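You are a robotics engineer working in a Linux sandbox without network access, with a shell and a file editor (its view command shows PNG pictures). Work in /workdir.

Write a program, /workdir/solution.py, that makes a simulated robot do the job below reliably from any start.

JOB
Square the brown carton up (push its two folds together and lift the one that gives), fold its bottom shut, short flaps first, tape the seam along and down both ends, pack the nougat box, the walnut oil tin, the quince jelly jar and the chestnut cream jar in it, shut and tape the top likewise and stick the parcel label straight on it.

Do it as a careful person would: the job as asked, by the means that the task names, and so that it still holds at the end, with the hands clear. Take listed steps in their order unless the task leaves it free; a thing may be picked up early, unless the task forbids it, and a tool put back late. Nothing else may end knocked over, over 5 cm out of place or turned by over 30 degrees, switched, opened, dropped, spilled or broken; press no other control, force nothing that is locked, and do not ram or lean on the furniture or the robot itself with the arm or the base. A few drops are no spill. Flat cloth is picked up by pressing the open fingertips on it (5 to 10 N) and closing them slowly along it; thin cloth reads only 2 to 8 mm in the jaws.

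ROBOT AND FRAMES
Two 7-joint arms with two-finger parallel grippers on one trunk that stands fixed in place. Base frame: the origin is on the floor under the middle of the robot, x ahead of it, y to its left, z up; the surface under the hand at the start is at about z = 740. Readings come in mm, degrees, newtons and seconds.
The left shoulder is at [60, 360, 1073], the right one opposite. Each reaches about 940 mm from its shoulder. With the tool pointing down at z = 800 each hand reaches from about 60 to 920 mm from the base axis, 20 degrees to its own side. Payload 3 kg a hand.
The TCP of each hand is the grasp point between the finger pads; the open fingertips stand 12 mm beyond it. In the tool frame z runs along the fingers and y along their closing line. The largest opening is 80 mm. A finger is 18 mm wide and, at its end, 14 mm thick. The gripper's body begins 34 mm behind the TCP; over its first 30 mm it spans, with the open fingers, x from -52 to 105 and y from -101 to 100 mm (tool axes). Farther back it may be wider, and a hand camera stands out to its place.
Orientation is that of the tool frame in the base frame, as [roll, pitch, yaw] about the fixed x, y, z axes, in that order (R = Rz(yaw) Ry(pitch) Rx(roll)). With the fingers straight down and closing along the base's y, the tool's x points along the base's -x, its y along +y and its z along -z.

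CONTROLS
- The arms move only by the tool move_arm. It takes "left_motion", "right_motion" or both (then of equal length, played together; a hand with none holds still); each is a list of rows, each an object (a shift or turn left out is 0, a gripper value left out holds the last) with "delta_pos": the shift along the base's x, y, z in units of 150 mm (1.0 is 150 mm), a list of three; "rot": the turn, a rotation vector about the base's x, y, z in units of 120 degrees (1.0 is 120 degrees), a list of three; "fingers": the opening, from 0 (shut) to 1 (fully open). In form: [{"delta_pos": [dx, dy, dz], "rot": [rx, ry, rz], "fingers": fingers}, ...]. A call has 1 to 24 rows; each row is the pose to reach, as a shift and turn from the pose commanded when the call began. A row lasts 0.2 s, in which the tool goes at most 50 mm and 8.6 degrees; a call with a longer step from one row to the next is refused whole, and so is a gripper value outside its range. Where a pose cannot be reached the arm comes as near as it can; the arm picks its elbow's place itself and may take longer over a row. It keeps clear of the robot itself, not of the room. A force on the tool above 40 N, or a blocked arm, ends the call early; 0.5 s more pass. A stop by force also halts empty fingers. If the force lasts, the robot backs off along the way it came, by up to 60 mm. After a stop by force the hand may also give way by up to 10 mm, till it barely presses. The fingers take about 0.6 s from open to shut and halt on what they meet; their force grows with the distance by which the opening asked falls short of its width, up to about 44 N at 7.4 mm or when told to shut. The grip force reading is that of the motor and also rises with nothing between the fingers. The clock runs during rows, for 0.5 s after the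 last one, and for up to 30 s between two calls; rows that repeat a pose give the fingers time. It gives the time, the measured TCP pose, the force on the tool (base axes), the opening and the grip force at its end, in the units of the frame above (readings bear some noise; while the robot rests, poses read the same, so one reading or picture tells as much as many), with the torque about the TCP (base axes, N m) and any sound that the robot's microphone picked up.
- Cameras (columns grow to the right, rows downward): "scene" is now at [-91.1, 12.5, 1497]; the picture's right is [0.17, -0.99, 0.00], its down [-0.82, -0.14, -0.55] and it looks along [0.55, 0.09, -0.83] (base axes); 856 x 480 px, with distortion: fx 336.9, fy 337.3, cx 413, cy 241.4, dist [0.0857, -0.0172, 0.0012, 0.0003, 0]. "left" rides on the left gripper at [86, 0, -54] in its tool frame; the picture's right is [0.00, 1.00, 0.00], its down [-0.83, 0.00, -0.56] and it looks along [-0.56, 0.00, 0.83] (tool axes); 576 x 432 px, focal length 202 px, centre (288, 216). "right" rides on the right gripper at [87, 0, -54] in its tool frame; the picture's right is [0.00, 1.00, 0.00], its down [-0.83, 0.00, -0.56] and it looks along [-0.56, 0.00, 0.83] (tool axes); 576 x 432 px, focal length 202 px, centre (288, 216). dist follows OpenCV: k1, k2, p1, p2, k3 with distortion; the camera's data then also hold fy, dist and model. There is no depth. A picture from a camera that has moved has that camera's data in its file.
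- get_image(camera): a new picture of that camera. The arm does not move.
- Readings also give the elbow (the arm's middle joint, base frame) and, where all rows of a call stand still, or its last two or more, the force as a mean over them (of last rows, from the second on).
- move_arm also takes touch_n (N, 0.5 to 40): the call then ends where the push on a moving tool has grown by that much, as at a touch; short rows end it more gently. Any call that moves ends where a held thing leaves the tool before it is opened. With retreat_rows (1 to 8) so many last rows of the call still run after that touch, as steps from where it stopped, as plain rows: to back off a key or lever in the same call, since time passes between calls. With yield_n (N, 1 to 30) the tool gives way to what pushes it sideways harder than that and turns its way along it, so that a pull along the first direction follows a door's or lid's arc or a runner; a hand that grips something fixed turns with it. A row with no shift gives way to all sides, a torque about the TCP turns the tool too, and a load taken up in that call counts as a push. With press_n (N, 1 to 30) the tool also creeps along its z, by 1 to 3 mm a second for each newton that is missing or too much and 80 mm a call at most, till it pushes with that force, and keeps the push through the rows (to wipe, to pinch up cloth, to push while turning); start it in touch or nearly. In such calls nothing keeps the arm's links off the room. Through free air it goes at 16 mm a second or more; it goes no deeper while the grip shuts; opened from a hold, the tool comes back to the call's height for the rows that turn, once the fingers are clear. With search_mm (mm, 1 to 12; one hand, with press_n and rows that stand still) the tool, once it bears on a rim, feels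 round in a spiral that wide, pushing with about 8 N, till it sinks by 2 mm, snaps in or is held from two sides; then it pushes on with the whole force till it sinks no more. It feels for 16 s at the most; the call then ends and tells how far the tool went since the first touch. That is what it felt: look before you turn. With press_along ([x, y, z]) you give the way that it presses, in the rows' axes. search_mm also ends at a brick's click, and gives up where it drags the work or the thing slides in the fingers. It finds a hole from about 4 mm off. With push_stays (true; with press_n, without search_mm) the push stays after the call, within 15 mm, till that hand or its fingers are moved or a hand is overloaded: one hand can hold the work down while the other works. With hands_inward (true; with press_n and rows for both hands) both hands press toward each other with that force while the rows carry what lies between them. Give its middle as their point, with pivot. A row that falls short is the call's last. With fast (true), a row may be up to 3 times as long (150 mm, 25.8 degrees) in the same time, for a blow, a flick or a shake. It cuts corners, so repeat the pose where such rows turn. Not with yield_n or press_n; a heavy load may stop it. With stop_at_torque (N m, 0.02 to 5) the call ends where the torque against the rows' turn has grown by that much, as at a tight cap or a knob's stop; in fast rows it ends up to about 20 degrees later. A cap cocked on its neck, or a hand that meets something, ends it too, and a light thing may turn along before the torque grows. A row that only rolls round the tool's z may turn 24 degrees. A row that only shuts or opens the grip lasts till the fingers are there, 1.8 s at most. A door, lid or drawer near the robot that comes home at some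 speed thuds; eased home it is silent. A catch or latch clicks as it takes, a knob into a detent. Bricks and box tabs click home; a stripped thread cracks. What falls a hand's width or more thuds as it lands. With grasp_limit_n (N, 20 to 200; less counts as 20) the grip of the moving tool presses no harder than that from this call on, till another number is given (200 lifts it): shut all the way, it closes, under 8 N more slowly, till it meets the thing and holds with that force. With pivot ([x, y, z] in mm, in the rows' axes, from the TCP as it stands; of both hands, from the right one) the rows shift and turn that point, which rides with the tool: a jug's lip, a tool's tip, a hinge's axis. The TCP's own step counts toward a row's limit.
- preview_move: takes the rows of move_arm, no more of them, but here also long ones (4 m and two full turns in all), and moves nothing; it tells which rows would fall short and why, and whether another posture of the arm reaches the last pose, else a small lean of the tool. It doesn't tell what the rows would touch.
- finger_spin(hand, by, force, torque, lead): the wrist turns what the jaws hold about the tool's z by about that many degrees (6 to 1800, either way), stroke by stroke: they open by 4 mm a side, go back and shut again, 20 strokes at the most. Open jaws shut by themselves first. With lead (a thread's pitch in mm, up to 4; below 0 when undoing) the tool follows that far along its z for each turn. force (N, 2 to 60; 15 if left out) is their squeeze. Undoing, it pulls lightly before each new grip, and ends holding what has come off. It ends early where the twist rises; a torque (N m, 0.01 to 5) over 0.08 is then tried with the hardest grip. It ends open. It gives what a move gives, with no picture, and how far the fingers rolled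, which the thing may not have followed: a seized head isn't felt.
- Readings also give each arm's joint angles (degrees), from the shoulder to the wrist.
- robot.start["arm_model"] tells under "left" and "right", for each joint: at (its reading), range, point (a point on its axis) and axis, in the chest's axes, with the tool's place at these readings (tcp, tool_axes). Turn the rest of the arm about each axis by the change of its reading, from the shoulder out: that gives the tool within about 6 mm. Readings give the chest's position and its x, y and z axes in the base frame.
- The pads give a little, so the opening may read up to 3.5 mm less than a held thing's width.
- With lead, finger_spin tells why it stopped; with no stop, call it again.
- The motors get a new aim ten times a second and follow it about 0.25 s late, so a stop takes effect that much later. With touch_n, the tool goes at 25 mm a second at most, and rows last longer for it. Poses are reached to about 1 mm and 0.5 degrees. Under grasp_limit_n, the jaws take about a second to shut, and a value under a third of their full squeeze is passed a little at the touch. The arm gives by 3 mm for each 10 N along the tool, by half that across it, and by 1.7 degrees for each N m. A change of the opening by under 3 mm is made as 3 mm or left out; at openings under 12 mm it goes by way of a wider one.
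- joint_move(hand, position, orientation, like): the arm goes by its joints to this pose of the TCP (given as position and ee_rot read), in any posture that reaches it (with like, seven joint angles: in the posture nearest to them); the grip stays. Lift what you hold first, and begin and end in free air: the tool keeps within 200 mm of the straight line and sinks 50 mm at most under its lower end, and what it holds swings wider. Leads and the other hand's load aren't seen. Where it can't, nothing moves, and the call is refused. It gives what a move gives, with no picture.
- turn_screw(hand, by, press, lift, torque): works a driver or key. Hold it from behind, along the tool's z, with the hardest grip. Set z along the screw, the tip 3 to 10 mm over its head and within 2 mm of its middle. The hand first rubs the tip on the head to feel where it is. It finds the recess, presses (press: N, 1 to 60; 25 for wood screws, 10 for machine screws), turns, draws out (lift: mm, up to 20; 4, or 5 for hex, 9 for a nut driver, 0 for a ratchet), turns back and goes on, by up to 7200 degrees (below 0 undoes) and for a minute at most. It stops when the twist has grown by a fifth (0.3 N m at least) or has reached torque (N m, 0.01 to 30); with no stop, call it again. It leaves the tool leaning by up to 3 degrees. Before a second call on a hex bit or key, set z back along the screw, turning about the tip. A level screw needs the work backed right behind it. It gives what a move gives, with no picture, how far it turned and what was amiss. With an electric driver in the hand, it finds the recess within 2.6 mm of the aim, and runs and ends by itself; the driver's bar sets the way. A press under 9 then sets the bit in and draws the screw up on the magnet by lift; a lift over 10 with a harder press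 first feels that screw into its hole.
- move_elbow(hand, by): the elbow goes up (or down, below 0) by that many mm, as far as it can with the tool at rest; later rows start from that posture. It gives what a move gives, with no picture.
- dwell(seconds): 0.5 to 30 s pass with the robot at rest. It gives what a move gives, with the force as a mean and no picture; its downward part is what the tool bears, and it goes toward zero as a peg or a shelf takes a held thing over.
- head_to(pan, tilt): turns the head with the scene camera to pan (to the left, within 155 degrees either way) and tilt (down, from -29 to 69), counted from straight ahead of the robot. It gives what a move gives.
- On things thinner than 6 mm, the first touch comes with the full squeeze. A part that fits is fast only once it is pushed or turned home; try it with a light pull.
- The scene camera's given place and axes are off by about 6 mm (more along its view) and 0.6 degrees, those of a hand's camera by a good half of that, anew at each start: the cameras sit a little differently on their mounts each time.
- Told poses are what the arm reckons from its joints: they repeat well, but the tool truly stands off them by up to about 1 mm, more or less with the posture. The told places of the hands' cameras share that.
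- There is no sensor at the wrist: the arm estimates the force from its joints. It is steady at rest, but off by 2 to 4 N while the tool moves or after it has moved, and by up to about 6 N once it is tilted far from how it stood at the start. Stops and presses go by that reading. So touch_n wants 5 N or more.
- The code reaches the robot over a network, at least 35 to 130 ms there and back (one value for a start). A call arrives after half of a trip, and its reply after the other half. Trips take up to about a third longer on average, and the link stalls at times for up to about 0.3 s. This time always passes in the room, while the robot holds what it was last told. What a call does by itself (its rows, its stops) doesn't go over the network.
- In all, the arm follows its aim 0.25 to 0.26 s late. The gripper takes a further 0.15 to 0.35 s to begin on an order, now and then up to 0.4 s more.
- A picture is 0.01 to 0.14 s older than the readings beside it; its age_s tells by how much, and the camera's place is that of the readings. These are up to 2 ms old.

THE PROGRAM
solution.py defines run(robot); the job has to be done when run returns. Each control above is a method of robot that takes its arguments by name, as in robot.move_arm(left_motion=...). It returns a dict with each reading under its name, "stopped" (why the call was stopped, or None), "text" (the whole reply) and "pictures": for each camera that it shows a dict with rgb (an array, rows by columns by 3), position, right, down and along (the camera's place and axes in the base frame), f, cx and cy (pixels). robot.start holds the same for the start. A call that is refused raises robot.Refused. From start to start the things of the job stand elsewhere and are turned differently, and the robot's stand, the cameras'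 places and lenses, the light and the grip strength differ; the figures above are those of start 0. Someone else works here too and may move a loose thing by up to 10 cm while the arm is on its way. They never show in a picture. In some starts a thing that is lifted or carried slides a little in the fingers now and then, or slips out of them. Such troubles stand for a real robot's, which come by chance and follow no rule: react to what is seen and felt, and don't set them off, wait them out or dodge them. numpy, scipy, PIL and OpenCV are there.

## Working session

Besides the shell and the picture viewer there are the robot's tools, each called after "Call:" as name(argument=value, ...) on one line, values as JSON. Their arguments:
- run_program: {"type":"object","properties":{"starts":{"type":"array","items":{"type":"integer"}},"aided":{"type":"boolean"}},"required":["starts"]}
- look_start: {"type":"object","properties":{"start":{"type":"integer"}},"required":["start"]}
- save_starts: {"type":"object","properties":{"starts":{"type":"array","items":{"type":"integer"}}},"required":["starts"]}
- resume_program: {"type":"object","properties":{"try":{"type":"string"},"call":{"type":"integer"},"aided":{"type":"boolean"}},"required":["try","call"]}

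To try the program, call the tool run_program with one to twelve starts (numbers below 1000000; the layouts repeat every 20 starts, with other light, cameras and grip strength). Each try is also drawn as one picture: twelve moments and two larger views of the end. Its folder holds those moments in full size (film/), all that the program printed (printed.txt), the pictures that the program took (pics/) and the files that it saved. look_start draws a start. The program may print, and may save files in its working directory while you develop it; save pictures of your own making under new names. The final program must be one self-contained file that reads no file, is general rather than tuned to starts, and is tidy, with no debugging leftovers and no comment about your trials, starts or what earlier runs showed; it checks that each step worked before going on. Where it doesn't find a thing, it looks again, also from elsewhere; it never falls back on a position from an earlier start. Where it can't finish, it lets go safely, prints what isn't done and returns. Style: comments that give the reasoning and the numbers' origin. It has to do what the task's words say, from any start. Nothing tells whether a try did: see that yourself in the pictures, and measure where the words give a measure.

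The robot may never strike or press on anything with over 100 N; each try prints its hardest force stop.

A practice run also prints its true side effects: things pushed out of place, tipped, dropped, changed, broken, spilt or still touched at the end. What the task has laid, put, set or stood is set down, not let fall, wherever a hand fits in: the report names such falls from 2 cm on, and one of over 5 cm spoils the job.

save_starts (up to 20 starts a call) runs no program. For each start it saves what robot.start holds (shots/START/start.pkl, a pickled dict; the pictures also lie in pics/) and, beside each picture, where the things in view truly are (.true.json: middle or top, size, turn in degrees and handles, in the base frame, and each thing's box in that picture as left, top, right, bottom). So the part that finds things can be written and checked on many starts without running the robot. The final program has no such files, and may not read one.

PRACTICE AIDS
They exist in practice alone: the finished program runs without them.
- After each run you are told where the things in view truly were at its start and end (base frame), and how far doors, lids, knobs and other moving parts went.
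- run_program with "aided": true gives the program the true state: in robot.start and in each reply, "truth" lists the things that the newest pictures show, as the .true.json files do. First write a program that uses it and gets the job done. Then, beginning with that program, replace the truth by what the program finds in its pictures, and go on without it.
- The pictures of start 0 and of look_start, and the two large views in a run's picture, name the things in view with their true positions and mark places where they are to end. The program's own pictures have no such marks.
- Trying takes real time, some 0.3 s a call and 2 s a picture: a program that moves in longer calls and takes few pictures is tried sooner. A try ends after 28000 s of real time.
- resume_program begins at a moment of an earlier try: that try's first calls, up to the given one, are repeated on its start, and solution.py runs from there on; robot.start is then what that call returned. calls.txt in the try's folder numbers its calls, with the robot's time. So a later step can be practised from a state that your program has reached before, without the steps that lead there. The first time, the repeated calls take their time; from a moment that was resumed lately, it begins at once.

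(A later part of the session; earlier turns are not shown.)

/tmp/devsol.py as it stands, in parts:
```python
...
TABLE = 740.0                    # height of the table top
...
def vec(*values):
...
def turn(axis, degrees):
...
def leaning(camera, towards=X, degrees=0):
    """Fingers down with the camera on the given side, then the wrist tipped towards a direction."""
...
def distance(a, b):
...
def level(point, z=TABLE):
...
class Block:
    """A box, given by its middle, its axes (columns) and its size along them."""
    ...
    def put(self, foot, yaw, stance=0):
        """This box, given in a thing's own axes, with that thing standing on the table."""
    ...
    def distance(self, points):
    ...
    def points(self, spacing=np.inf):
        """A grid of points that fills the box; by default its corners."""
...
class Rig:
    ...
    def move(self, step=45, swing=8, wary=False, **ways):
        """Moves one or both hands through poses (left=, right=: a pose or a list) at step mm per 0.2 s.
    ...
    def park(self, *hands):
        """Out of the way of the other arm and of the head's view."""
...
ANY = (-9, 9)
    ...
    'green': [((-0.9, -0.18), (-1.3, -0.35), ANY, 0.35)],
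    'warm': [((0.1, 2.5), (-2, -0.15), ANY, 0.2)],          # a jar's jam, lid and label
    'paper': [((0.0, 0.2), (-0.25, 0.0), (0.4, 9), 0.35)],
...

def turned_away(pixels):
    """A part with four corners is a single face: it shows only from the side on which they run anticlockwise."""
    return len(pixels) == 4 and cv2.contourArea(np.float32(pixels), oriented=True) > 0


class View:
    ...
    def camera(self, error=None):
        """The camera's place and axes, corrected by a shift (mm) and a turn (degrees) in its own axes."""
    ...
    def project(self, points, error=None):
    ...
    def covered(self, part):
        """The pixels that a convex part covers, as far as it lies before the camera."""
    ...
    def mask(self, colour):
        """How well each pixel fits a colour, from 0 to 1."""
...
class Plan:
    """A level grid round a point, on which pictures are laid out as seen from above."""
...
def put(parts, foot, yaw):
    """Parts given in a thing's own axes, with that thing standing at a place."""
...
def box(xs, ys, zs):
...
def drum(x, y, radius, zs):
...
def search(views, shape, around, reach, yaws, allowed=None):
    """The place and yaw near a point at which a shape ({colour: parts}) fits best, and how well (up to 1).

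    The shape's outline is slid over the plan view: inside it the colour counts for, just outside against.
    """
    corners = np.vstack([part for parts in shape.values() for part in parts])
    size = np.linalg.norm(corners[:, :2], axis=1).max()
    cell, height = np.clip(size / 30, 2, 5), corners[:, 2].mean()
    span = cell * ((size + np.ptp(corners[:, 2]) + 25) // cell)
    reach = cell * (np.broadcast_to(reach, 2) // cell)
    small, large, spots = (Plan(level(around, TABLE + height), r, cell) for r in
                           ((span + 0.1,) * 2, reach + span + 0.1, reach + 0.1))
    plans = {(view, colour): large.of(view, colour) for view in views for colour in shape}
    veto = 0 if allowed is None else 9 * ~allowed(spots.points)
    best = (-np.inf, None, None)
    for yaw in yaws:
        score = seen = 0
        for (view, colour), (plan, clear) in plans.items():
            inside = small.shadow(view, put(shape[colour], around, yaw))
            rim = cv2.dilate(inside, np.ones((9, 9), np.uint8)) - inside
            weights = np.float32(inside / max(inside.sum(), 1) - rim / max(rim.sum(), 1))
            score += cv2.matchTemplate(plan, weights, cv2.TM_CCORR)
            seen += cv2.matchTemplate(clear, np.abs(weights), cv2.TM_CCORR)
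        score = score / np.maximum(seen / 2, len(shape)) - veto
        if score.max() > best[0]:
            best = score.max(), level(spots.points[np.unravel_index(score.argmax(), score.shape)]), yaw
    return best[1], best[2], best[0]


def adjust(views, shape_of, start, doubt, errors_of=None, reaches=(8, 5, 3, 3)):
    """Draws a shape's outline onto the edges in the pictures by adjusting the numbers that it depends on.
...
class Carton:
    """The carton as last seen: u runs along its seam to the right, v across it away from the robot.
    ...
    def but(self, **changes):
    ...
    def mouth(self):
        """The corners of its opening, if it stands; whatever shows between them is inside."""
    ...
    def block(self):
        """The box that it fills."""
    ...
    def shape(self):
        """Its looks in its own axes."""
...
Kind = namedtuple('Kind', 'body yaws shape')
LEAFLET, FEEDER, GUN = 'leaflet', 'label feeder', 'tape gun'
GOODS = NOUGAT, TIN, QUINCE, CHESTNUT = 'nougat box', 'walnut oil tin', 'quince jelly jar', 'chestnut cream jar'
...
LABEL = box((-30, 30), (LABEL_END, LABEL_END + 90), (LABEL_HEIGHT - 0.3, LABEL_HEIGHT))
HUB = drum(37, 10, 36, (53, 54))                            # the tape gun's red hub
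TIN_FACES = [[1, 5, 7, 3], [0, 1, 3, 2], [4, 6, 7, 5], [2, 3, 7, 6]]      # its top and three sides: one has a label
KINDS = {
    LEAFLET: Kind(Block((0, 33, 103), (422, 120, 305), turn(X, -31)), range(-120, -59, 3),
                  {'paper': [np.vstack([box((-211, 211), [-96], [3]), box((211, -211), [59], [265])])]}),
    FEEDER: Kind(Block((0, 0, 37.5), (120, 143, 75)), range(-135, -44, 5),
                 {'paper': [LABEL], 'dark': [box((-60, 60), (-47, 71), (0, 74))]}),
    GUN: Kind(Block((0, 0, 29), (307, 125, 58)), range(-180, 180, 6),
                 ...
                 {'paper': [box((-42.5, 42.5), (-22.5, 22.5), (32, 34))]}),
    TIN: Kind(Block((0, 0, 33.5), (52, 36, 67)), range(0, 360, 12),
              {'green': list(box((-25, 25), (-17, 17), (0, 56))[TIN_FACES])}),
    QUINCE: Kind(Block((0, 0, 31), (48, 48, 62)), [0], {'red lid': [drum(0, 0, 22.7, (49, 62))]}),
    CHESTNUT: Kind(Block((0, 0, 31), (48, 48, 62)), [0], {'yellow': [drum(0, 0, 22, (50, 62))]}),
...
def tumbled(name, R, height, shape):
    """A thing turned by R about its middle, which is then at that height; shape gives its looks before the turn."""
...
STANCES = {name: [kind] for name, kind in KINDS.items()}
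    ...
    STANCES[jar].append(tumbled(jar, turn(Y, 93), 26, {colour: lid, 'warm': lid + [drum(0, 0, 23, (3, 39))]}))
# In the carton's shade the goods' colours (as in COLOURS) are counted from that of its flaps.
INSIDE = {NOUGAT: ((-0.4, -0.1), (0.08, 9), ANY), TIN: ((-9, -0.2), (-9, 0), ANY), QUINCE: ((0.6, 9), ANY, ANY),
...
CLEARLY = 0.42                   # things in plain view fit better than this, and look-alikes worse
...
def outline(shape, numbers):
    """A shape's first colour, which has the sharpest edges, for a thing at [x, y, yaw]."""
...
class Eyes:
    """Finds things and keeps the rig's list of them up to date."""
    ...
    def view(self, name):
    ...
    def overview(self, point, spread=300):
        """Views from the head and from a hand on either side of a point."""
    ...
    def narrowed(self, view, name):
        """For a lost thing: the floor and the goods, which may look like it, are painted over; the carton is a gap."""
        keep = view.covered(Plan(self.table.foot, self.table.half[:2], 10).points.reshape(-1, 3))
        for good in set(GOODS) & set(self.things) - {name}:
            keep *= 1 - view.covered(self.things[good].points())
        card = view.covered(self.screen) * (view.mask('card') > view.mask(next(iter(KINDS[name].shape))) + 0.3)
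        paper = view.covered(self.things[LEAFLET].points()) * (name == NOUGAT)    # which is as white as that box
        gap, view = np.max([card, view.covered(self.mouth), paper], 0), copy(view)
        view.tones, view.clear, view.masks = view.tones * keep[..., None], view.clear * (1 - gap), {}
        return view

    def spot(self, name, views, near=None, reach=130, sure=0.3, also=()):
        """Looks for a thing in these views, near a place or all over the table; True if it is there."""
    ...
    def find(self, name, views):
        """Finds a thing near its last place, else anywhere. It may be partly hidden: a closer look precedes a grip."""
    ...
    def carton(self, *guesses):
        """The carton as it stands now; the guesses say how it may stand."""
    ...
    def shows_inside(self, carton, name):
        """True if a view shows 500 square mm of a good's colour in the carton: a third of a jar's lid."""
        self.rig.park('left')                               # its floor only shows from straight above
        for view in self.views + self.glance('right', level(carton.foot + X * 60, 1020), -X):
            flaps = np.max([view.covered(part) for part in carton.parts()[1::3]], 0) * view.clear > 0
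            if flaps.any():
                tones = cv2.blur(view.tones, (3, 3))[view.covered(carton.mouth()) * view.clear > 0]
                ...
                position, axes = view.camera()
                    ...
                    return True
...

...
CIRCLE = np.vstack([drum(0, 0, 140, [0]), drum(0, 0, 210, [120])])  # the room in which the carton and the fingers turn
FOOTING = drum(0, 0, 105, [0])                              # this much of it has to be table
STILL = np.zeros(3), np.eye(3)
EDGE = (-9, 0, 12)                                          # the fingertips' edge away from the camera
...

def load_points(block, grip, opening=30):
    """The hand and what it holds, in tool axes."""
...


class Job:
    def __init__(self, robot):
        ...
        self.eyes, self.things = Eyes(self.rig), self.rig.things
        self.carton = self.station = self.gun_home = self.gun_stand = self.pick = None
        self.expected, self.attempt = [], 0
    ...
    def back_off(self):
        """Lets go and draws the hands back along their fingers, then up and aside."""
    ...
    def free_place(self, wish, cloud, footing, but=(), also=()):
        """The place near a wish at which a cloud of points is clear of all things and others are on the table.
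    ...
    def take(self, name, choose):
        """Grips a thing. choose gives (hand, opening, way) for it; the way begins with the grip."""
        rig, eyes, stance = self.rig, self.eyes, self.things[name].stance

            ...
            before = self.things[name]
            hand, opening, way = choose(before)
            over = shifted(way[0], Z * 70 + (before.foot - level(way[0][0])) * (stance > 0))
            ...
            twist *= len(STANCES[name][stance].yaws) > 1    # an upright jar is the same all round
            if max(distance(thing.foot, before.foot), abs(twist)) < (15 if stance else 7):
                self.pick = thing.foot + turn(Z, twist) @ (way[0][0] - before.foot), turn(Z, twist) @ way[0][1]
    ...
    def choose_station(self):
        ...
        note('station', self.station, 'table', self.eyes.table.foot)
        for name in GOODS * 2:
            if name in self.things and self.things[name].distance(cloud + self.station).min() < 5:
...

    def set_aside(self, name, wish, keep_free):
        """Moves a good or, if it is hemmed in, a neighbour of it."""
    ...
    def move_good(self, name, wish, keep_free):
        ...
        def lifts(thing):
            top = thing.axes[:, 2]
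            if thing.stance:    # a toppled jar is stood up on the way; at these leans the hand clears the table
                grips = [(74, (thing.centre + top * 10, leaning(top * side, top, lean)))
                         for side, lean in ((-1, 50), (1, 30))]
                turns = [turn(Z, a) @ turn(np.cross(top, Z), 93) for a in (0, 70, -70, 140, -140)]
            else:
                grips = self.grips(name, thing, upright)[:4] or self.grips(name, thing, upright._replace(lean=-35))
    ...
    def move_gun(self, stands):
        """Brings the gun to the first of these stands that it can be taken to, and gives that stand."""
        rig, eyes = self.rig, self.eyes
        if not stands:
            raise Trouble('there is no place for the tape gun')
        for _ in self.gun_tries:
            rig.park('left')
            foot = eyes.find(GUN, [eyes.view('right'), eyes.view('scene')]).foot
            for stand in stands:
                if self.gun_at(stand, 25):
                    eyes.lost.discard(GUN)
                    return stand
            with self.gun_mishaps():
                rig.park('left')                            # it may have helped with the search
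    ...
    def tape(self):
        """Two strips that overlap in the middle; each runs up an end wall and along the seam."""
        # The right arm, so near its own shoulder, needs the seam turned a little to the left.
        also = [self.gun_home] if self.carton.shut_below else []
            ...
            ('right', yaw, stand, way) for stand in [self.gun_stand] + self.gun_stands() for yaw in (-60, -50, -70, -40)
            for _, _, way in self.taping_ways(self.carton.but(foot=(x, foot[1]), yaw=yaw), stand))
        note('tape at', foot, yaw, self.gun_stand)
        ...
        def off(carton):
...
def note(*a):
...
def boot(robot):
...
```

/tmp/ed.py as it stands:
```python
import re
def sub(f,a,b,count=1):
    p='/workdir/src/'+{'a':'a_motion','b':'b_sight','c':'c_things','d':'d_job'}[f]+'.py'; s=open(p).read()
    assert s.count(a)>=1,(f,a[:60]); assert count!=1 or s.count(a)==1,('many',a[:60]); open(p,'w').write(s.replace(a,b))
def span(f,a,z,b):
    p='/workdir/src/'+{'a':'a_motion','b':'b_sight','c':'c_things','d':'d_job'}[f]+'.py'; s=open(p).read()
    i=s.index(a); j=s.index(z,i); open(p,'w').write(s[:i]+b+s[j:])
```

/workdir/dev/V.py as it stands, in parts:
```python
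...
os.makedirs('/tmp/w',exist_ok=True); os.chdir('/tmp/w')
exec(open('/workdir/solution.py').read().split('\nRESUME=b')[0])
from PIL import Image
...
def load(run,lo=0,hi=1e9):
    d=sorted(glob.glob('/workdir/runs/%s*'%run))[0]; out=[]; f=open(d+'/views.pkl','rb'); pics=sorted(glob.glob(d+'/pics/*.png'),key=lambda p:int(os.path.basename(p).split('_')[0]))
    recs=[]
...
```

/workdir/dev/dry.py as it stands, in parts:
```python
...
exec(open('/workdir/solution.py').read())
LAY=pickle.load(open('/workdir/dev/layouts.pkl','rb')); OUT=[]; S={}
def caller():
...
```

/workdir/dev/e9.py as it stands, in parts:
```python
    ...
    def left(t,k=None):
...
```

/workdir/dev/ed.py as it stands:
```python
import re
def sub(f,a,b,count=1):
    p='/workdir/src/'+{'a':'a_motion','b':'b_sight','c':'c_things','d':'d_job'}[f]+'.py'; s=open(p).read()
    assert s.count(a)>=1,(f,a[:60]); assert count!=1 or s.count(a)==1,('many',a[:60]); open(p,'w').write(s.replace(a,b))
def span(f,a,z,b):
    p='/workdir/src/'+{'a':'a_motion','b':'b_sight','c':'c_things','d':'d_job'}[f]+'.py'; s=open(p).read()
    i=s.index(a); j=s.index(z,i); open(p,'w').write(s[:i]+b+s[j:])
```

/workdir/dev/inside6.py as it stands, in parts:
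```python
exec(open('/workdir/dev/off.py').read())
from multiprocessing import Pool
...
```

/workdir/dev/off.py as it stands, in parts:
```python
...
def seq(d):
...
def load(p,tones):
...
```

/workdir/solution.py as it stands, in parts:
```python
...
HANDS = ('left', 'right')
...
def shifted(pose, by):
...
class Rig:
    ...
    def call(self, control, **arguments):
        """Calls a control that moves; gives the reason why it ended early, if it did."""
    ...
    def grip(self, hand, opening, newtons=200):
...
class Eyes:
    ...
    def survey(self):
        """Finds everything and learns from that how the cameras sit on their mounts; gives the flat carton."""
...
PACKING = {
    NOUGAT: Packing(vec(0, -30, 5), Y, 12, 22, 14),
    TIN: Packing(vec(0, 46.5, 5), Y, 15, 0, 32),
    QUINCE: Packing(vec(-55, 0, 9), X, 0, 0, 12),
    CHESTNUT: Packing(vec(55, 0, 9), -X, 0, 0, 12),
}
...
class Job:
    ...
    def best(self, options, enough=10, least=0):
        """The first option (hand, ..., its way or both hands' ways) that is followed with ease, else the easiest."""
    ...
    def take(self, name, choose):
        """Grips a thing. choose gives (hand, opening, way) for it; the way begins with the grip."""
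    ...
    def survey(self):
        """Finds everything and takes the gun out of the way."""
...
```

View /workdir/v/a.png

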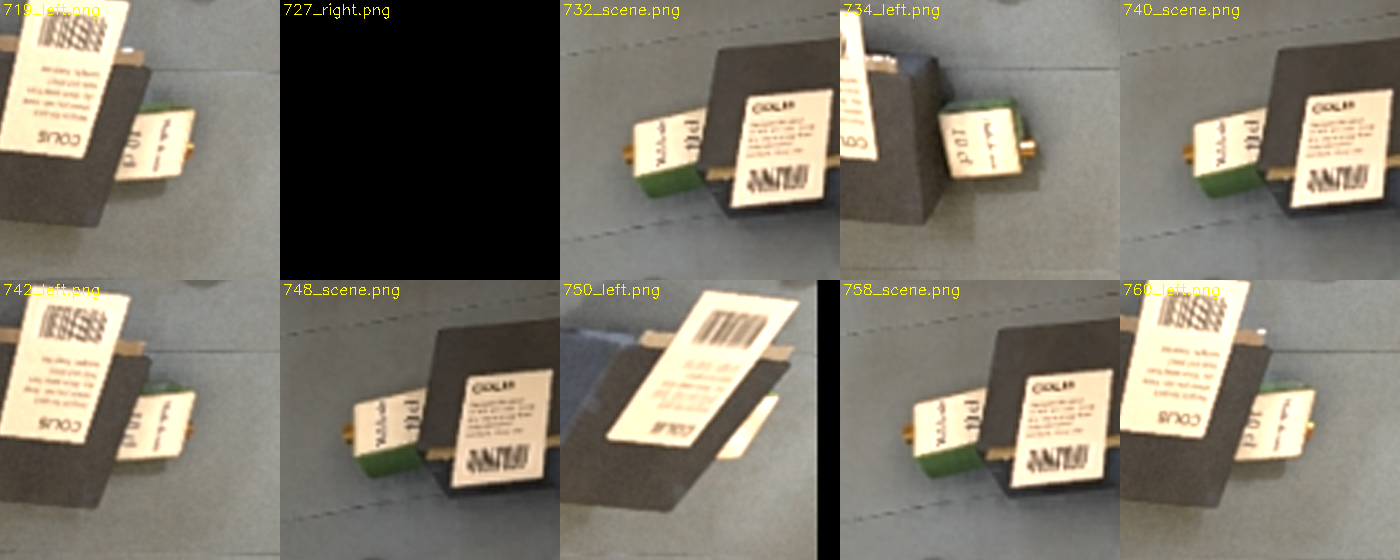

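```bash
cd /workdir && sed -i "s|exec(open('/workdir/solution.py').read().split|exec(open(os.environ.get('SOL','/tmp/devsol.py')).read().split|" dev/V.py && cat > dev/tin172.py <<'EOF'
exec(open('/workdir/dev/off.py').read())
import sys
ims=[]
def show(v,p,parts,r=28,k=6):
    c=v.project(np.array([p]))[0]; pos,ax=v.camera(); r=55*v.focal[0]/((p-pos)@ax[:,2]); k=150/r
    M=np.float32([[k,0,k*(r-c[0])],[0,k,k*(r-c[1])]]); im=cv2.warpAffine(v.rgb,M,(300,300),flags=cv2.INTER_CUBIC).clip(0,255).astype(np.uint8)[...,::-1].copy()
    for part in parts: cv2.polylines(im,[cv2.convexHull(np.int32((v.project(part)-c+r)*k))],True,(255,0,255),1)
    ims.append(im)
for run,foot,yaw in (('118_start172',(491,358),97),('118_start160',(510,254),-23),('118_start176',(292,268),108),('118_start177',(482,168),150)):
    d='/workdir/runs/'+run; G=seq(d); tones={}
    for n,c,p in G[0][1]+G[1][1]+G[2][1]: load(p,tones)
    V=[load(p,tones) for g in G for n,c,p in g[1] if c=='left' and 600<n<900]
    P=vec(*foot,800); V=[v for v in V if v.clear[tuple(np.clip(np.int32(v.project(P[None])[0][::-1]),0,(431,575)))]>0 and v.mask('green').sum()>300]
    if not V: continue
    v=min(V,key=lambda v:distance(v.camera()[0],P)); 
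    b=KINDS[TIN]; numbers,found=adjust([v],lambda n:outline(b.shape,n),[*foot,yaw],[10,10,6])
    show(v,P,put([box((-26,26),(-18,18),(0,56)),drum(11,0,8,(56,67)),drum(-11,0,8,(56,67))],vec(*numbers[:2],740),numbers[2]))
    for sx in(11,-11):
        q=put([np.array([[sx,0,67.]])],vec(*numbers[:2],740),numbers[2])[0]; x,y=np.int32(v.project(q)[0]+.5); print(run,v.n,numbers,sx,v.tones[y-1:y+2,x-1:x+2].mean((0,1)).round(2).tolist())
cv2.imwrite('/workdir/v/a.png',np.hstack(ims))
EOF
OMP_NUM_THREADS=1 python3 dev/tin172.py; python3 -c "
import json;d=json.load(open('/workdir/shots/161/pics/000_scene.true.json'));d=d['things'] if isinstance(d,dict) else d;print([t for t in d if 'tin' in t['name']])"; sed -n '/    def mask/,/^def box/p' src/b_sight.py | head -70; sed -n '/^def outline/,/^class/p' src/c_things.py
```

```text
118_start172 705 [489.  356.7  96.7] 11 [0.4300000071525574, -1.2100000381469727, -0.46000000834465027]
118_start172 705 [489.  356.7  96.7] -11 [-0.12999999523162842, -0.5799999833106995, -0.23000000417232513]
118_start160 679 [510.4 257.8 -23.5] 11 [0.44999998807907104, -1.6399999856948853, -0.1599999964237213]
118_start160 679 [510.4 257.8 -23.5] -11 [-0.17000000178813934, -0.5299999713897705, -0.1599999964237213]
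118_start176 618 [294.2 271.  108. ] 11 [0.33000001311302185, -0.9399999976158142, 0.23000000417232513]
118_start176 618 [294.2 271.  108. ] -11 [-0.1899999976158142, -0.4699999988079071, 0.05999999865889549]
118_start177 831 [481.  167.4 150.1] 11 [0.4000000059604645, -1.190000057220459, -0.3799999952316284]
118_start177 831 [481.  167.4 150.1] -11 [-0.17000000178813934, -0.7300000190734863, -0.4099999964237213]
[{'name': 'walnut oil tin', 'centre': [412.0, -15.0, 773.0], 'size': [52.0, 36.0, 67.0], 'yaw': 83.0, 'tilt': 0, 'foot_top_z': [740.0, 807.0], 'box': [418, 220, 439, 243]}]
    def mask(self, colour):
        """How well each pixel fits a colour, from 0 to 1."""
        if colour not in self.masks:
            fits = []
            for *box, soft in COLOURS[colour]:
                low, high = np.float32(box).T
                off = np.linalg.norm(self.tones - np.clip(self.tones, low, high), axis=2)
                fits.append(np.clip(1 - off / soft, 0, 1))
            self.masks[colour] = np.max(fits, 0)
        return self.masks[colour]

    def edges(self, colour, pixels, parts, reach):
        """Where the picture has a colour's edge near the outline of projected parts.

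        Gives the outline's points as mixes of the parts' corners, their outward normals, and how many pixels
        out the edge lies (nan where there is none).
        """
        firsts = np.cumsum([0] + [len(part) for part in parts])
        filled, mixes, normals = np.zeros(self.clear.shape, np.uint8), [], []
        for first, last in zip(firsts, firsts[1:]):
            if turned_away(pixels[first:last]):
                continue
            hull = first + cv2.convexHull(np.float32(pixels[first:last]), returnPoints=False)[:, 0]
            cv2.fillConvexPoly(filled, np.int32(np.round(pixels[hull] * 8)), 1, shift=3)
            for a, b in zip(hull, np.roll(hull, -1)):
                side = pixels[b] - pixels[a]
                count = min(int(np.linalg.norm(side) / 3 + 0.7), 60)
                for share in (np.arange(count) + 0.5) / max(count, 1):
                    mixes.append(np.zeros(len(pixels)))
                    mixes[-1][[a, b]] = 1 - share, share
                    normals.append(unit([side[1], -side[0]]))
        mixes, normals = np.reshape(mixes, (-1, len(pixels))), np.reshape(normals, (-1, 2))
        steps = np.arange(-reach - 2, reach + 2.1, 0.5)
        lines = (mixes @ pixels)[:, None] + normals[:, None] * steps[:, None]
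        if not len(lines):
            return mixes, normals, np.zeros(0)
        outer = self.sample(filled, lines)[:, (steps >= 1.5) & (steps <= 3)].max(1) == 0
        use = outer & (self.sample(self.clear, lines).min(1) > 0.99)
        profiles = self.sample(self.mask(colour), lines)[use]
        drop = profiles[:, :-8] - profiles[:, 8:]           # over 2 pixels to either side
        slope = np.maximum(profiles[:, 3:-5] - profiles[:, 5:-3], 0)
        best = np.argmax((drop + slope) * (1 - 0.4 * np.abs(steps[4:-4]) / reach), 1)
        weights = slope ** 2 * (np.abs(np.arange(drop.shape[1]) - best[:, None]) <= 4)
        offsets = weights @ steps[4:-4] / (weights.sum(1) + 1e-9)
        return mixes[use], normals[use], np.where(drop[np.arange(len(best)), best] > 0.35, offsets, np.nan)

    def agreement(self, colour, parts):
        """How many more pixels of this colour than of others the parts cover."""
        filled = np.max([self.covered(part) for part in parts], 0)
        return np.clip((self.mask(colour)[filled * self.clear > 0.5] - 0.5) / 0.15, -1, 1).sum()

    def contrast(self, start, end):
        """How much of a line shows as a step in brightness, from 0 to 1; a step by a quarter counts in full."""
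        pixels = self.project(np.linspace(start, end, 14)[1:-1])
        lines = pixels[:, None] + np.outer(range(-2, 3), unit(pixels[-1] - pixels[0])[::-1] * (1, -1))
        light = self.sample(self.tones[..., 2], lines)
        steps = np.abs(light[:, 2:] - light[:, :-2]).max(1) * (self.sample(self.clear, lines).min(1) > 0.99)
        return np.minimum(steps / 0.25, 1).mean()


class Plan:
    """A level grid round a point, on which pictures are laid out as seen from above."""

    def __init__(self, centre, reach, cell):
        xs, ys = (np.arange(-(r // cell), r // cell + 1) * cell for r in reach)
        self.points = centre + np.stack(np.meshgrid(xs, ys, [0], indexing='ij'), -1)[:, :, 0]
        self.centre, self.cell = centre, cell

    def of(self, view, colour):
        """Where a camera sees that colour, and where it can tell at all."""
def outline(shape, numbers):
    """A shape's first colour, which has the sharpest edges, for a thing at [x, y, yaw]."""
    colour = next(iter(shape))
    return {colour: put(shape[colour], numbers, numbers[2])}


def slipped(grip, numbers):
    """A grip on the gun (the hand's pose in the gun's axes) after a slide along it and up, and a swing."""
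    return grip[0] + vec(numbers[0], 0, numbers[1]), turn(Y, numbers[2]) @ grip[1]


def camera_of(picture):
    return vec(*picture['position']), np.column_stack([picture[axis] for axis in ('right', 'down', 'along')])


class Eyes:
```

View /workdir/v/a.png

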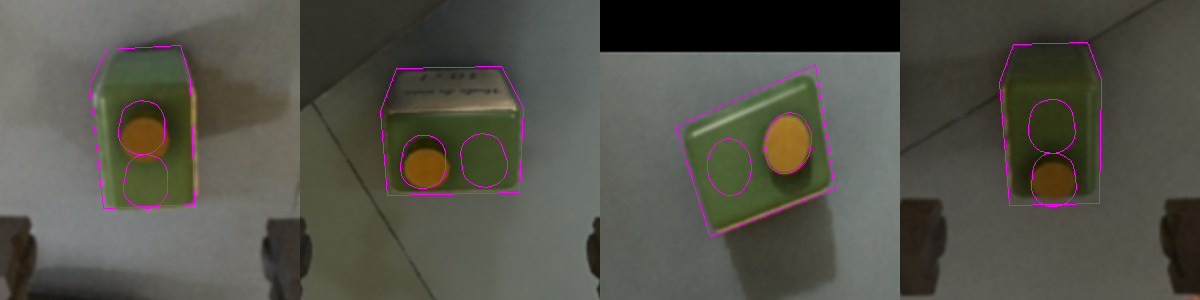

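```bash
cd /workdir && cat > /tmp/e1.py <<'EOF'
exec(open('/workdir/dev/ed.py').read())
sub('b',"""    'warm': [""","""    'brass': [((0.3, 0.6), (-1.8, -0.6), ANY, 0.3)],
    'warm': [""")
sub('c',"""TIN_FACES = [[1, 5, 7, 3], [0, 1, 3, 2], [4, 6, 7, 5], [2, 3, 7, 6]]      # its top and three sides: one has a label
""","""TIN_LABEL, *TIN_FACES = box((-25, 25), (-17, 17), (0, 56))[       # each face's corners, anticlockwise from outside
    [[0, 4, 5, 1], [1, 5, 7, 3], [0, 1, 3, 2], [4, 6, 7, 5], [2, 3, 7, 6], [0, 2, 6, 4]]]
""")
sub('c',"""    TIN: Kind(Block((0, 0, 33.5), (52, 36, 67)), range(0, 360, 12),
              {'green': list(box((-25, 25), (-17, 17), (0, 56))[TIN_FACES])}),
""","""    TIN: Kind(Block((0, 0, 33.5), (52, 36, 67)), range(0, 360, 12), {'green': TIN_FACES}),
""")
sub('c',"""# In the carton's shade""","""for side in (0, 90, 180, 270):                              # the tin may lie on any side; the cap shows its top end
    looks = [('green', TIN_FACES), ('paper', [TIN_LABEL])][::-1 if side == 270 else 1]
    STANCES[TIN].append(tumbled(TIN, turn(Y, 90) @ turn(Z, side), 18 if side % 180 else 26,
                                dict(looks, brass=[drum(11, 0, 8, (57, 67))])))
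# In the carton's shade""")
sub('c',"""* (name == NOUGAT)    # which is as white as that box""","""* (name in (NOUGAT, TIN))      # as white as their labels""")
sub('d',"""            if thing.stance:    # a toppled jar is stood up on the way; at these leans the hand clears the table
                grips = [(74, (thing.centre + top * 10, leaning(top * side, top, lean)))
                         for side, lean in ((-1, 50), (1, 30))]
                turns = [turn(Z, a) @ turn(np.cross(top, Z), 93) for a in (0, 70, -70, 140, -140)]
""","""            if thing.stance:    # a toppled good is stood up on the way; so high and leaning, the hand clears the table
                grips = [(74, (level(thing.centre + top * 10, TABLE + 25.5), leaning(top * side, top, lean)))
                         for side, lean in ((-1, 50), (1, 30))]
                upturn = Rotation.align_vectors([Z], [top])[0].as_matrix()
                turns = [turn(Z, a) @ upturn for a in (0, 70, -70, 140, -140)]
""")
span('d',"        rig, eyes, stance = self.rig, self.eyes, self.things[name].stance","            hand, opening, way = choose(before)",'''        rig, eyes = self.rig, self.eyes

        def seen_from(hand, pose):
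            """There is a way to take a good in any stance, but each stance of the gun has its own remedy."""
            rig.move(**{hand: pose})
            return (eyes.spot(name, [eyes.view(hand)], self.things[name].foot)
                    and (name in GOODS or self.things[name].stance == stance))

        for _ in range(4):
            before, stance = self.things[name], self.things[name].stance
''')
sub('d',"            if max(distance(thing.foot, before.foot), abs(twist)) < (15 if stance else 7):","            if thing.stance == stance and max(distance(thing.foot, before.foot), abs(twist)) < (15 if stance else 7):")
span('d',"        for name in GOODS * 2:","    def set_aside",'''        self.bench = cloud + self.station
        self.make_room(self.bench)

    def make_room(self, cloud):
        """Moves goods away from a cloud of points, to where they hinder neither the folding nor the taping."""
        keep_free = np.vstack([cloud, self.bench, CIRCLE + taping_place(self.station)])
        for name in GOODS * 2:
            if name in self.things and self.things[name].distance(cloud).min() < 5:
                with suppress(Trouble):
                    self.set_aside(name, self.things[name].foot, keep_free)
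                self.back_off()
                self.eyes.find(name, self.eyes.overview(self.things[name].foot, 200))

''')
sub('d',"self.carton = self.station = self.gun_home","self.carton = self.station = self.bench = self.gun_home")
sub('d',"def load_points(block",'''def taping_place(foot):
    """Where a carton is best taped: the nearer it is to the robot, the further left the right arm needs it."""
    return level(vec(foot[0], np.interp(foot[0], [380, 460], [-100, -170])))


def load_points(block''')
span('d',"        # The right arm, so near its own shoulder, needs the seam turned a little to the left.","        self.rig.park('left')\n        _, yaw, self.gun_stand",'''        also, wish = [self.gun_home] if self.carton.shut_below else [], taping_place(self.carton.foot)
        foot = self.free_place(wish, CIRCLE, FOOTING * 0.9, also=also)
        if foot is None or distance(foot, level(TURNING_LIMIT[0])) < TURNING_LIMIT[1]:
            foot = self.free_place(wish, CIRCLE, FOOTING * 0.9, but=GOODS, also=also)
            foot = self.carton.foot if foot is None else foot
            self.make_room(CIRCLE + foot)
        # The right arm, so near its own shoulder, needs the seam turned a little to the left.
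''')
sub('d',"self.carton.but(foot=(x, foot[1]), yaw=yaw)","self.carton.but(foot=(wish[0], foot[1]), yaw=yaw)")
sub('d',"STILL = np.zeros(3)","TURNING_LIMIT = (103, -243), 305                            # within this circle the right elbow can't fold enough to turn it\nSTILL = np.zeros(3)")
EOF
python3 /tmp/e1.py && dev/final && dev/rs && cp solution.py /tmp/devsol.py && cp dev/clean_117.py solution.py; grep -n -A3 "^def level" src/a_motion.py; cat > dev/tin172b.py <<'EOF'
exec(open('/workdir/dev/off.py').read())
d='/workdir/runs/118_start172'; G=seq(d); tones={}
for n,c,p in G[0][1]+G[1][1]+G[2][1]: load(p,tones)
L=pickle.load(open('/workdir/dev/layouts.pkl','rb'))[12]
e=Eyes.__new__(Eyes); e.things={n:KINDS[n].body.put(*L[n]) for n in KINDS if n!=NOUGAT}; e.lost={TIN}; e.table=Block((0,0,0),(720,1400,2000)).put(L['table'],0)
e.things[GUN]=KINDS[GUN].body.put(vec(485,-586),165); c=Carton(vec(502,-240),-91,lying=False,shut_below=True,flaps=[-46,0,-46,0]); e.screen,e.mouth=c.block().points(50),c.mouth()
versus=lambda *a:()
for k,g in G:
    if k=='T' and 730<g[0][0]<770:
        V=[load(p,tones) for n,_,p in g]; t=time.time(); print(g[0][0]); ok=e.spot(TIN,V,sure=CLEARLY); print('  ->',ok,e.things[TIN].stance,e.things[TIN].foot,e.things[TIN].yaw,round(time.time()-t))
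EOF
OMP_NUM_THREADS=1 python3 dev/tin172b.py
```

```text
2266 lines; long: [1114]
123:def level(point, z=TABLE):
124-    return vec(point[0], point[1], z)
125-
126-
732
  spot walnut oil tin [391.6 254.8 299.6] 0.13 0.08 0
  spot walnut oil tin [ 359. -743.  -66.] 0.27 0.0 1
  spot walnut oil tin [ 343. -783.   12.] 0.23 0.0 2
  spot walnut oil tin [ 331. -759.   24.] 0.31 0.0 3
  spot walnut oil tin [442.8 273.1  92.1] 0.29 0.46 4
  -> False 0 [491. 358. 740.] 97.0 16
740
  spot walnut oil tin [389.4 259.5 300.1] 0.19 0.1 0
  spot walnut oil tin [ 343. -781.   24.] 0.28 0.0 1
  spot walnut oil tin [ 389. -745. -156.] 0.29 0.0 2
  spot walnut oil tin [ 385. -733. -150.] 0.32 0.0 3
  spot walnut oil tin [438.7 277.7 102. ] 0.26 0.38 4
  -> False 0 [491. 358. 740.] 97.0 15
748
  spot walnut oil tin [384.  267.4 300. ] 0.23 0.11 0
  spot walnut oil tin [ 853. -441.  174.] 0.2 0.0 1
  spot walnut oil tin [ 333. -751.    6.] 0.2 0.0 2
  spot walnut oil tin [ 473. -743.  168.] 0.26 0.0 3
  spot walnut oil tin [ 881.8 -500.4   60.6] 0.16 0.33 4
  -> False 0 [491. 358. 740.] 97.0 15
758
  spot walnut oil tin [391.8 255.3 300.2] 0.2 0.14 0
  spot walnut oil tin [ 347. -781.   24.] 0.3 0.0 1
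  spot walnut oil tin [ 385. -739. -138.] 0.31 0.0 2
  spot walnut oil tin [ 385. -733. -150.] 0.29 0.0 3
  spot walnut oil tin [443.2 276.7  97.4] 0.3 0.25 4
  -> False 0 [491. 358. 740.] 97.0 16
766
  spot walnut oil tin [392.2 255.3 300.5] 0.14 0.07 0
  spot walnut oil tin [ 359. -743.  -66.] 0.26 0.0 1
  spot walnut oil tin [ 343. -783.   12.] 0.23 0.0 2
  spot walnut oil tin [ 331. -757.   24.] 0.3 0.0 3
  spot walnut oil tin [442.7 273.2  92. ] 0.28 0.48 4
  -> False 0 [491. 358. 740.] 97.0 16
```

```bash
cd /workdir && cat > dev/tin172c.py <<'EOF'
exec(open('/workdir/dev/tin172b.py').read().split('for k,g in G:')[0])
rows=[]
for k,g in G:
    if k=='T' and g[0][0] in(732,740):
        V=[load(p,tones) for n,_,p in g]; sh=STANCES[TIN][4].shape
        for v in V[:2]:
            w=e.narrowed(v,TIN); print(v.n,v.name,{c:round(float(search([w],{c:sh[c]},vec(442,272,740),6,[92])[2]),2) for c in sh})
            P=vec(442,272,765); c=v.project(P[None])[0]; pos,ax=v.camera(); r=70*v.focal[0]/((P-pos)@ax[:,2]); kk=110/r; M=np.float32([[kk,0,kk*(r-c[0])],[0,kk,kk*(r-c[1])]])
            ims=[v.rgb[...,::-1]*1.3]+[np.dstack([w.mask(c)*255]*3) for c in sh]+[np.dstack([w.clear*255]*3)]; R=[]
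            for im,col in zip(ims,[None,*sh,None]):
                im=cv2.warpAffine(np.float32(im),M,(220,220)).clip(0,255).astype(np.uint8)
                for part in put(sh[col],vec(442,272,740),92) if col else []:
                    if not turned_away(v.project(part)): cv2.polylines(im,[cv2.convexHull(np.int32((v.project(part)-c+r)*kk))],True,(255,0,255),1)
                R.append(im)
            rows.append(np.hstack(R))
            q=put([np.array([[5,0,36.],[30,-11,18],[30,11,18]])],vec(442,272,740),92)[0]
            print('   ',[v.tones[y-1:y+2,x-1:x+2].mean((0,1)).astype(float).round(2).tolist() for x,y in np.int32(v.project(q)+.5)])
cv2.imwrite('/workdir/v/a.png',np.vstack(rows))
EOF
OMP_NUM_THREADS=1 python3 dev/tin172c.py
```

```text
732 scene {'paper': 0.68, 'green': 0.41, 'brass': 0.12}
    [[0.12, -0.1, 0.47], [0.13, -0.17, 0.45], [0.1, -0.14, 0.43]]
734 left {'paper': 0.75, 'green': 0.25, 'brass': 0.26}
    [[0.11, -0.13, 0.53], [0.2, -0.31, -0.03], [0.01, -0.02, -0.44]]
740 scene {'paper': 0.7, 'green': 0.4, 'brass': 0.12}
    [[0.11, -0.1, 0.49], [0.13, -0.16, 0.47], [0.09, -0.14, 0.46]]
742 left {'paper': 0.6, 'green': 0.07, 'brass': 0.0}
    [[0.11, -0.1, 0.36], [0.14, -0.16, 0.4], [0.11, -0.14, 0.35]]
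```

View /workdir/v/a.png

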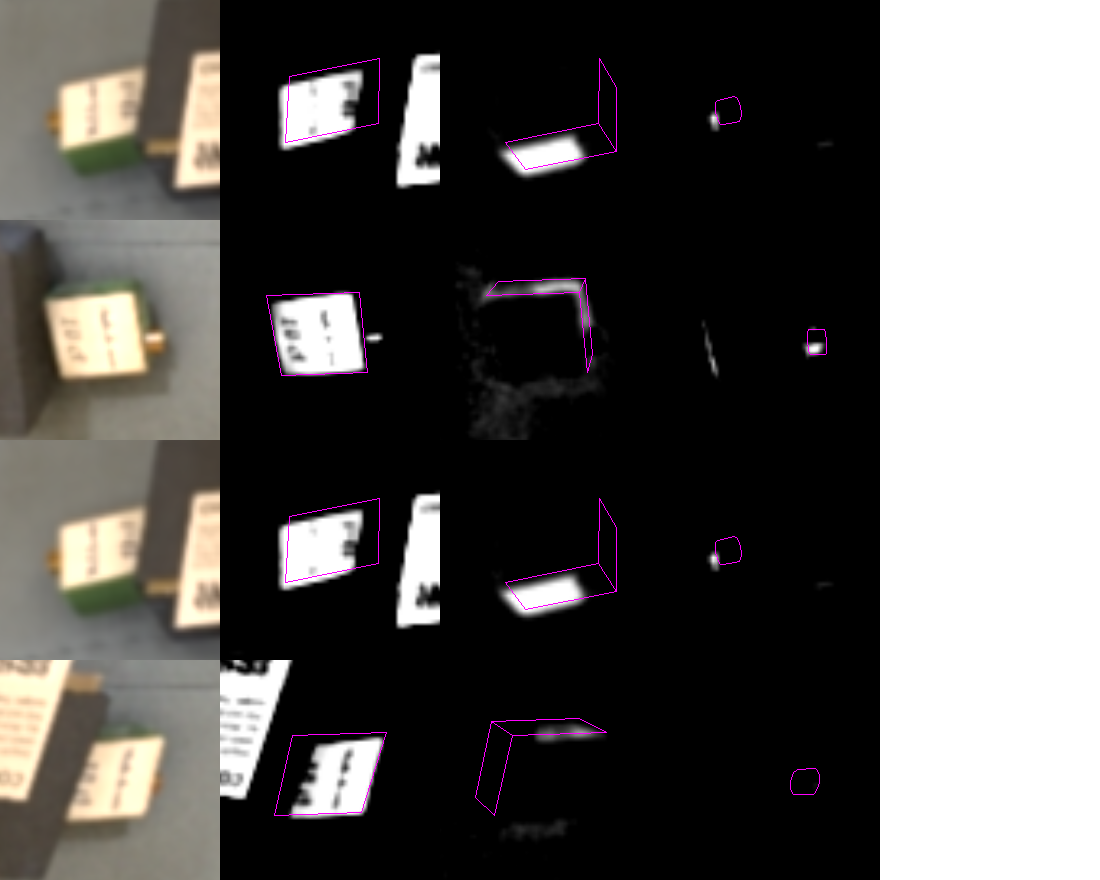

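```bash
cd /workdir && cat > /tmp/e1.py <<'EOF'
exec(open('/workdir/dev/ed.py').read())
sub('b',"""

def turned_away(pixels):""","""MINOR = {'brass': 0.3}                                      # the tin's cap is only a few pixels, so it counts less


def turned_away(pixels):""")
sub('b',"weights = np.float32(inside / max(inside.sum(), 1) - rim / max(rim.sum(), 1))","weights = np.float32(inside / max(inside.sum(), 1) - rim / max(rim.sum(), 1)) * MINOR.get(colour, 1)")
sub('b',"np.maximum(seen / 2, len(shape))","np.maximum(seen / 2, sum(MINOR.get(colour, 1) for colour in shape))")
sub('c',"range(0, 360, 12), {'green': TIN_FACES}),","range(0, 360, 12),\n              {'green': TIN_FACES, 'brass': [drum(11, 0, 8, (57, 67))]}),")
span('c',"    looks = [('green', TIN_FACES)","# In the carton's shade","""    label = {'paper': [TIN_LABEL]} if side == 270 else {}   # on top
    STANCES[TIN].append(tumbled(TIN, turn(Y, 90) @ turn(Z, side), 18 if side % 180 else 26, label | KINDS[TIN].shape))
""")
span('c','        """For a lost thing: the floor',"        view.tones, view.clear, view.masks = view.tones * keep",'''        """For a lost thing: the floor and the goods, which may look like it, are painted over; bigger things are gaps."""
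        keep = view.covered(Plan(self.table.foot, self.table.half[:2], 10).points.reshape(-1, 3))
        for good in set(GOODS) & set(self.things) - {name}:
            keep *= 1 - view.covered(self.things[good].points())
        card = view.covered(self.screen) * (view.mask('card') > view.mask(next(iter(KINDS[name].shape))) + 0.3)
        gaps, feeder = [card, view.covered(self.mouth)], self.things[FEEDER]
        if name in (NOUGAT, TIN):                           # these are as white as the leaflet and the parcel label
            gaps += [view.covered(self.things[LEAFLET].points()), view.covered(*put([LABEL], feeder.foot, feeder.yaw)),
                     view.covered(feeder.points()) * (view.mask('dark') > 0.5)]
        gap, view = np.max(gaps, 0), copy(view)
''')
EOF
python3 /tmp/e1.py && dev/final && dev/rs && cp solution.py /tmp/devsol.py && cp dev/clean_117.py solution.py; awk 'length>120' src/*.py | grep -v "note(" | cut -c1-140;  OMP_NUM_THREADS=1 python3 dev/tin172b.py | grep -v " 0.0 [0-3]$"; grep -h "spot walnut\|check walnut" runs/11[45]*/log.txt | sed 's/.*\] \(0\.[0-9]*\) \(0\.[0-9]*\|1\.0\) .*/\1/' | sort -n | awk '{a[NR]=$1}END{print NR,a[int(NR*.02)],a[int(NR*.1)],a[int(NR*.5)],a[int(NR*.9)]}'
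```

```text
2270 lines; long: [914, 1118]
        """For a lost thing: the floor and the goods, which may look like it, are painted over; bigger things are gaps."""
TURNING_LIMIT = (103, -243), 305                            # within this circle the right elbow can't fold enough to turn it
732
  spot walnut oil tin [392.1 254.9 300. ] 0.13 0.1 0
  spot walnut oil tin [398.4 250.5 -84.1] 0.15 0.19 1
  spot walnut oil tin [442.8 259.6 -89.7] 0.48 0.58 4
  -> True 4 [442.8 259.6 740. ] -89.7242414679082 13
740
  spot walnut oil tin [393.3 255.6 301.6] 0.2 0.16 0
  spot walnut oil tin [404.5 252.4 -59.4] 0.23 0.19 1
  spot walnut oil tin [398.9 262.  120.9] 0.18 0.19 3
  spot walnut oil tin [444.3 261.1 -86.8] 0.56 0.45 4
  -> True 4 [444.3 261.1 740. ] -86.83621962464385 13
748
  spot walnut oil tin [390.1 253.6 300.4] 0.27 0.25 0
  spot walnut oil tin [397.9 249.4 -60. ] 0.27 0.2 1
  spot walnut oil tin [ 393.8  256.  -148.1] 0.15 0.19 2
  spot walnut oil tin [392.  258.9 119.4] 0.24 0.25 3
  spot walnut oil tin [437.2 263.  -93.6] 0.47 0.6 4
  -> True 4 [437.2 263.  740. ] -93.5764409395285 12
758
  spot walnut oil tin [395.  256.4 302.2] 0.21 0.15 0
  spot walnut oil tin [401.7 250.5 -58.1] 0.24 0.18 1
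  spot walnut oil tin [402.5 248.8 -53.7] 0.13 0.15 2
  spot walnut oil tin [394.8 259.4 120.6] 0.18 0.16 3
  spot walnut oil tin [444.1 261.7 -87.1] 0.58 0.44 4
  -> True 4 [444.1 261.7 740. ] -87.14914618689876 12
766
  spot walnut oil tin [392.7 255.6 300.9] 0.14 0.08 0
  spot walnut oil tin [400.9 250.3 -58.7] 0.16 0.12 1
  spot walnut oil tin [442.5 259.7 -89.7] 0.52 0.62 4
  -> True 4 [442.5 259.7 740. ] -89.72839910728356 13
532 0.01 0.36 0.54 0.69
```

```bash
cd /workdir && cat > /tmp/e1.py <<'EOF'
exec(open('/workdir/dev/ed.py').read())
sub('b',"""MINOR = {'brass': 0.3}                                      # the tin's cap is only a few pixels, so it counts less
""","""HINTS = {'brass': 0.2}                                      # the tin's cap is a few pixels: it only adds a little to a fit
""")
sub('b'," * MINOR.get(colour, 1)\n","\n")
sub('b',"score += cv2.matchTemplate(plan, weights, cv2.TM_CCORR)","score += cv2.matchTemplate(plan, weights, cv2.TM_CCORR) * HINTS.get(colour, 1)")
sub('b',"np.abs(weights), cv2.TM_CCORR)\n","np.abs(weights), cv2.TM_CCORR) * (colour not in HINTS)\n")
sub('b',"sum(MINOR.get(colour, 1) for colour in shape))","len(shape.keys() - HINTS))")
sub('b',"# the tin's cap is a few pixels: it only adds a little to a fit","# the tin's cap is so small that it only adds to a fit")
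sub('c',"are painted over; bigger things are gaps.","are painted over; the rest is a gap.")
sub('d',"# within this circle the right elbow can't fold enough to turn it","# in this circle, turning it folds the right elbow too far")
EOF
python3 /tmp/e1.py && dev/final && dev/rs && cp solution.py /tmp/devsol.py && cp dev/clean_117.py solution.py; OMP_NUM_THREADS=1 python3 dev/tin172b.py | grep " 4$\|->"; sed -n '90,$p' dev/aid.py
```

```text
2270 lines; long: []
  spot walnut oil tin [442.6 270.5  90. ] 0.52 0.56 4
  -> True 4 [442.6 270.5 740. ] 90.02560746163192 13
  spot walnut oil tin [443.7 272.1  93.2] 0.6 0.45 4
  -> True 4 [443.7 272.1 740. ] 93.20952913149775 12
  spot walnut oil tin [439.4 274.5  93. ] 0.53 0.52 4
  -> True 4 [439.4 274.5 740. ] 92.96745989264186 13
  spot walnut oil tin [443.6 272.7  94.2] 0.62 0.45 4
  -> True 4 [443.6 272.7 740. ] 94.21853347706207 13
  spot walnut oil tin [442.5 270.7  90.3] 0.56 0.6 4
  -> True 4 [442.5 270.7 740. ] 90.32161940983465 13
    return job,S['k']
CAP=2300; UNTIL=99; CALL=0; STANCE={}; FIX=[]
def run(robot):
    t0=time.time(); job=None
    try:
        job,first=boot(robot)
        for k,(what,step) in enumerate(job.steps()):
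            if k<first: continue
            if k>=UNTIL: return
            note('==',k,what,'#%d'%job.rig.robot.n,'%.0fs'%(time.time()-t0)); step(); save_job(job,k+1)
        job.tidy_up(); note('DONE #%d'%job.rig.robot.n,'%.0fs'%(time.time()-t0),job.rig.reply.get('t'))
    except Trouble as e: note('GAVE UP',e)
    except Exception: note(traceback.format_exc()[-900:])
def gun_note(rig,tag):
    g=KNOWN.get('red tape gun')
    if g: note('    gun',tag,'#%d'%rig.robot.n,g['centre'],g['yaw'],g['tilt'],g['foot_top_z'],rig.aim['right'][0],rig.force('right').round(),rig.width('right'))
```

```bash
cd /workdir && cat > dev/t_tin.py <<'EOF'

def topple(job,name,rng):
    rig=job.rig; edge=rng.random()<.65
    def ch(thing):
        def opts():
            for hand in HANDS:
                for o,g in sorted(job.grips(name,thing,PACKING[name]._replace(lean=0,depth=23))[:8],key=lambda x:rng.random()+2*((x[0]>60)!=edge)):
                    spot=job.free_place(vec(rng.uniform(400,560),rng.uniform(-100,350)),drum(0,0,85,[10]),drum(0,0,120,[0]),but=[name],also=[job.carton.block()])
                    if spot is None: continue
                    R=turn(Z,rng.uniform(-40,40))@turn(g[1][:,1],rng.choice([-55,55]))@g[1]
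                    yield hand,o,[g,shifted(g,Z*100),(level(spot,900),R),(level(spot,815),R)]
        return job.best(opts())
    rig.park(*HANDS); hand,o,way=job.take(name,ch)
    rig.move(step=25,**{hand:way[1:]}); rig.grip(hand,80); rig.call('dwell',seconds=2); job.back_off()
    job.things[name]=KINDS[name].body.put(way[-1][0],0); job.eyes.lost.add(name)
    job.eyes.overview(way[-1][0],200); g=KNOWN[name]
    note('FELL',o,g['centre'],g['yaw'],g['tilt'],g['foot_top_z'],'#%d'%rig.robot.n)
def run(robot):
    job,_=boot(robot); job.survey(); job.eyes.screen=job.carton.block().points(50); name=TIN
    rng=np.random.default_rng(int(abs(job.carton.foot[0]*100)))
    for _ in range(3):
        try:
            topple(job,name,rng)
            for k in range(4):
                t=job.eyes.find(name,job.eyes.overview(job.things[name].foot,250)); g=KNOWN[name]
                note('SEEN',t.stance,t.foot[:2],round(t.yaw),'true',g['centre'],g['yaw'],g['tilt'],'#%d'%job.rig.robot.n)
                if not t.stance: break
                try: job.set_aside(name,vec(job.station[0],job.station[1]+280,740),job.carton.block().points(25))
                except Trouble as e: note('TROUBLE',e)
                job.back_off()
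        except Trouble as e: note('FAILED',name,e); job.back_off()
        except Exception: note(traceback.format_exc()[-500:])
EOF
dev/rs && cat dev/t_tin.py >> solution.py && export OMP_NUM_THREADS=1 && (nohup timeout 1200 python3 dev/dryfuzz.py 5 1 1 5 15 0 12 4 14 > /tmp/f5 2>&1; ) > /dev/null 2>&1 &
sleep 2; cd /workdir; tail -3 solution.py | cut -c1-80; export OMP_NUM_THREADS=1; (for s in 6 7 8 9 10 11 12; do J=5 timeout 200 python3 dev/dryfuzz.py $s 1; done > /tmp/f6 2>&1 &) ; sleep 1
```

```text
                job.back_off()
        except Trouble as e: note('FAILED',name,e); job.back_off()
        except Exception: note(traceback.format_exc()[-500:])
```

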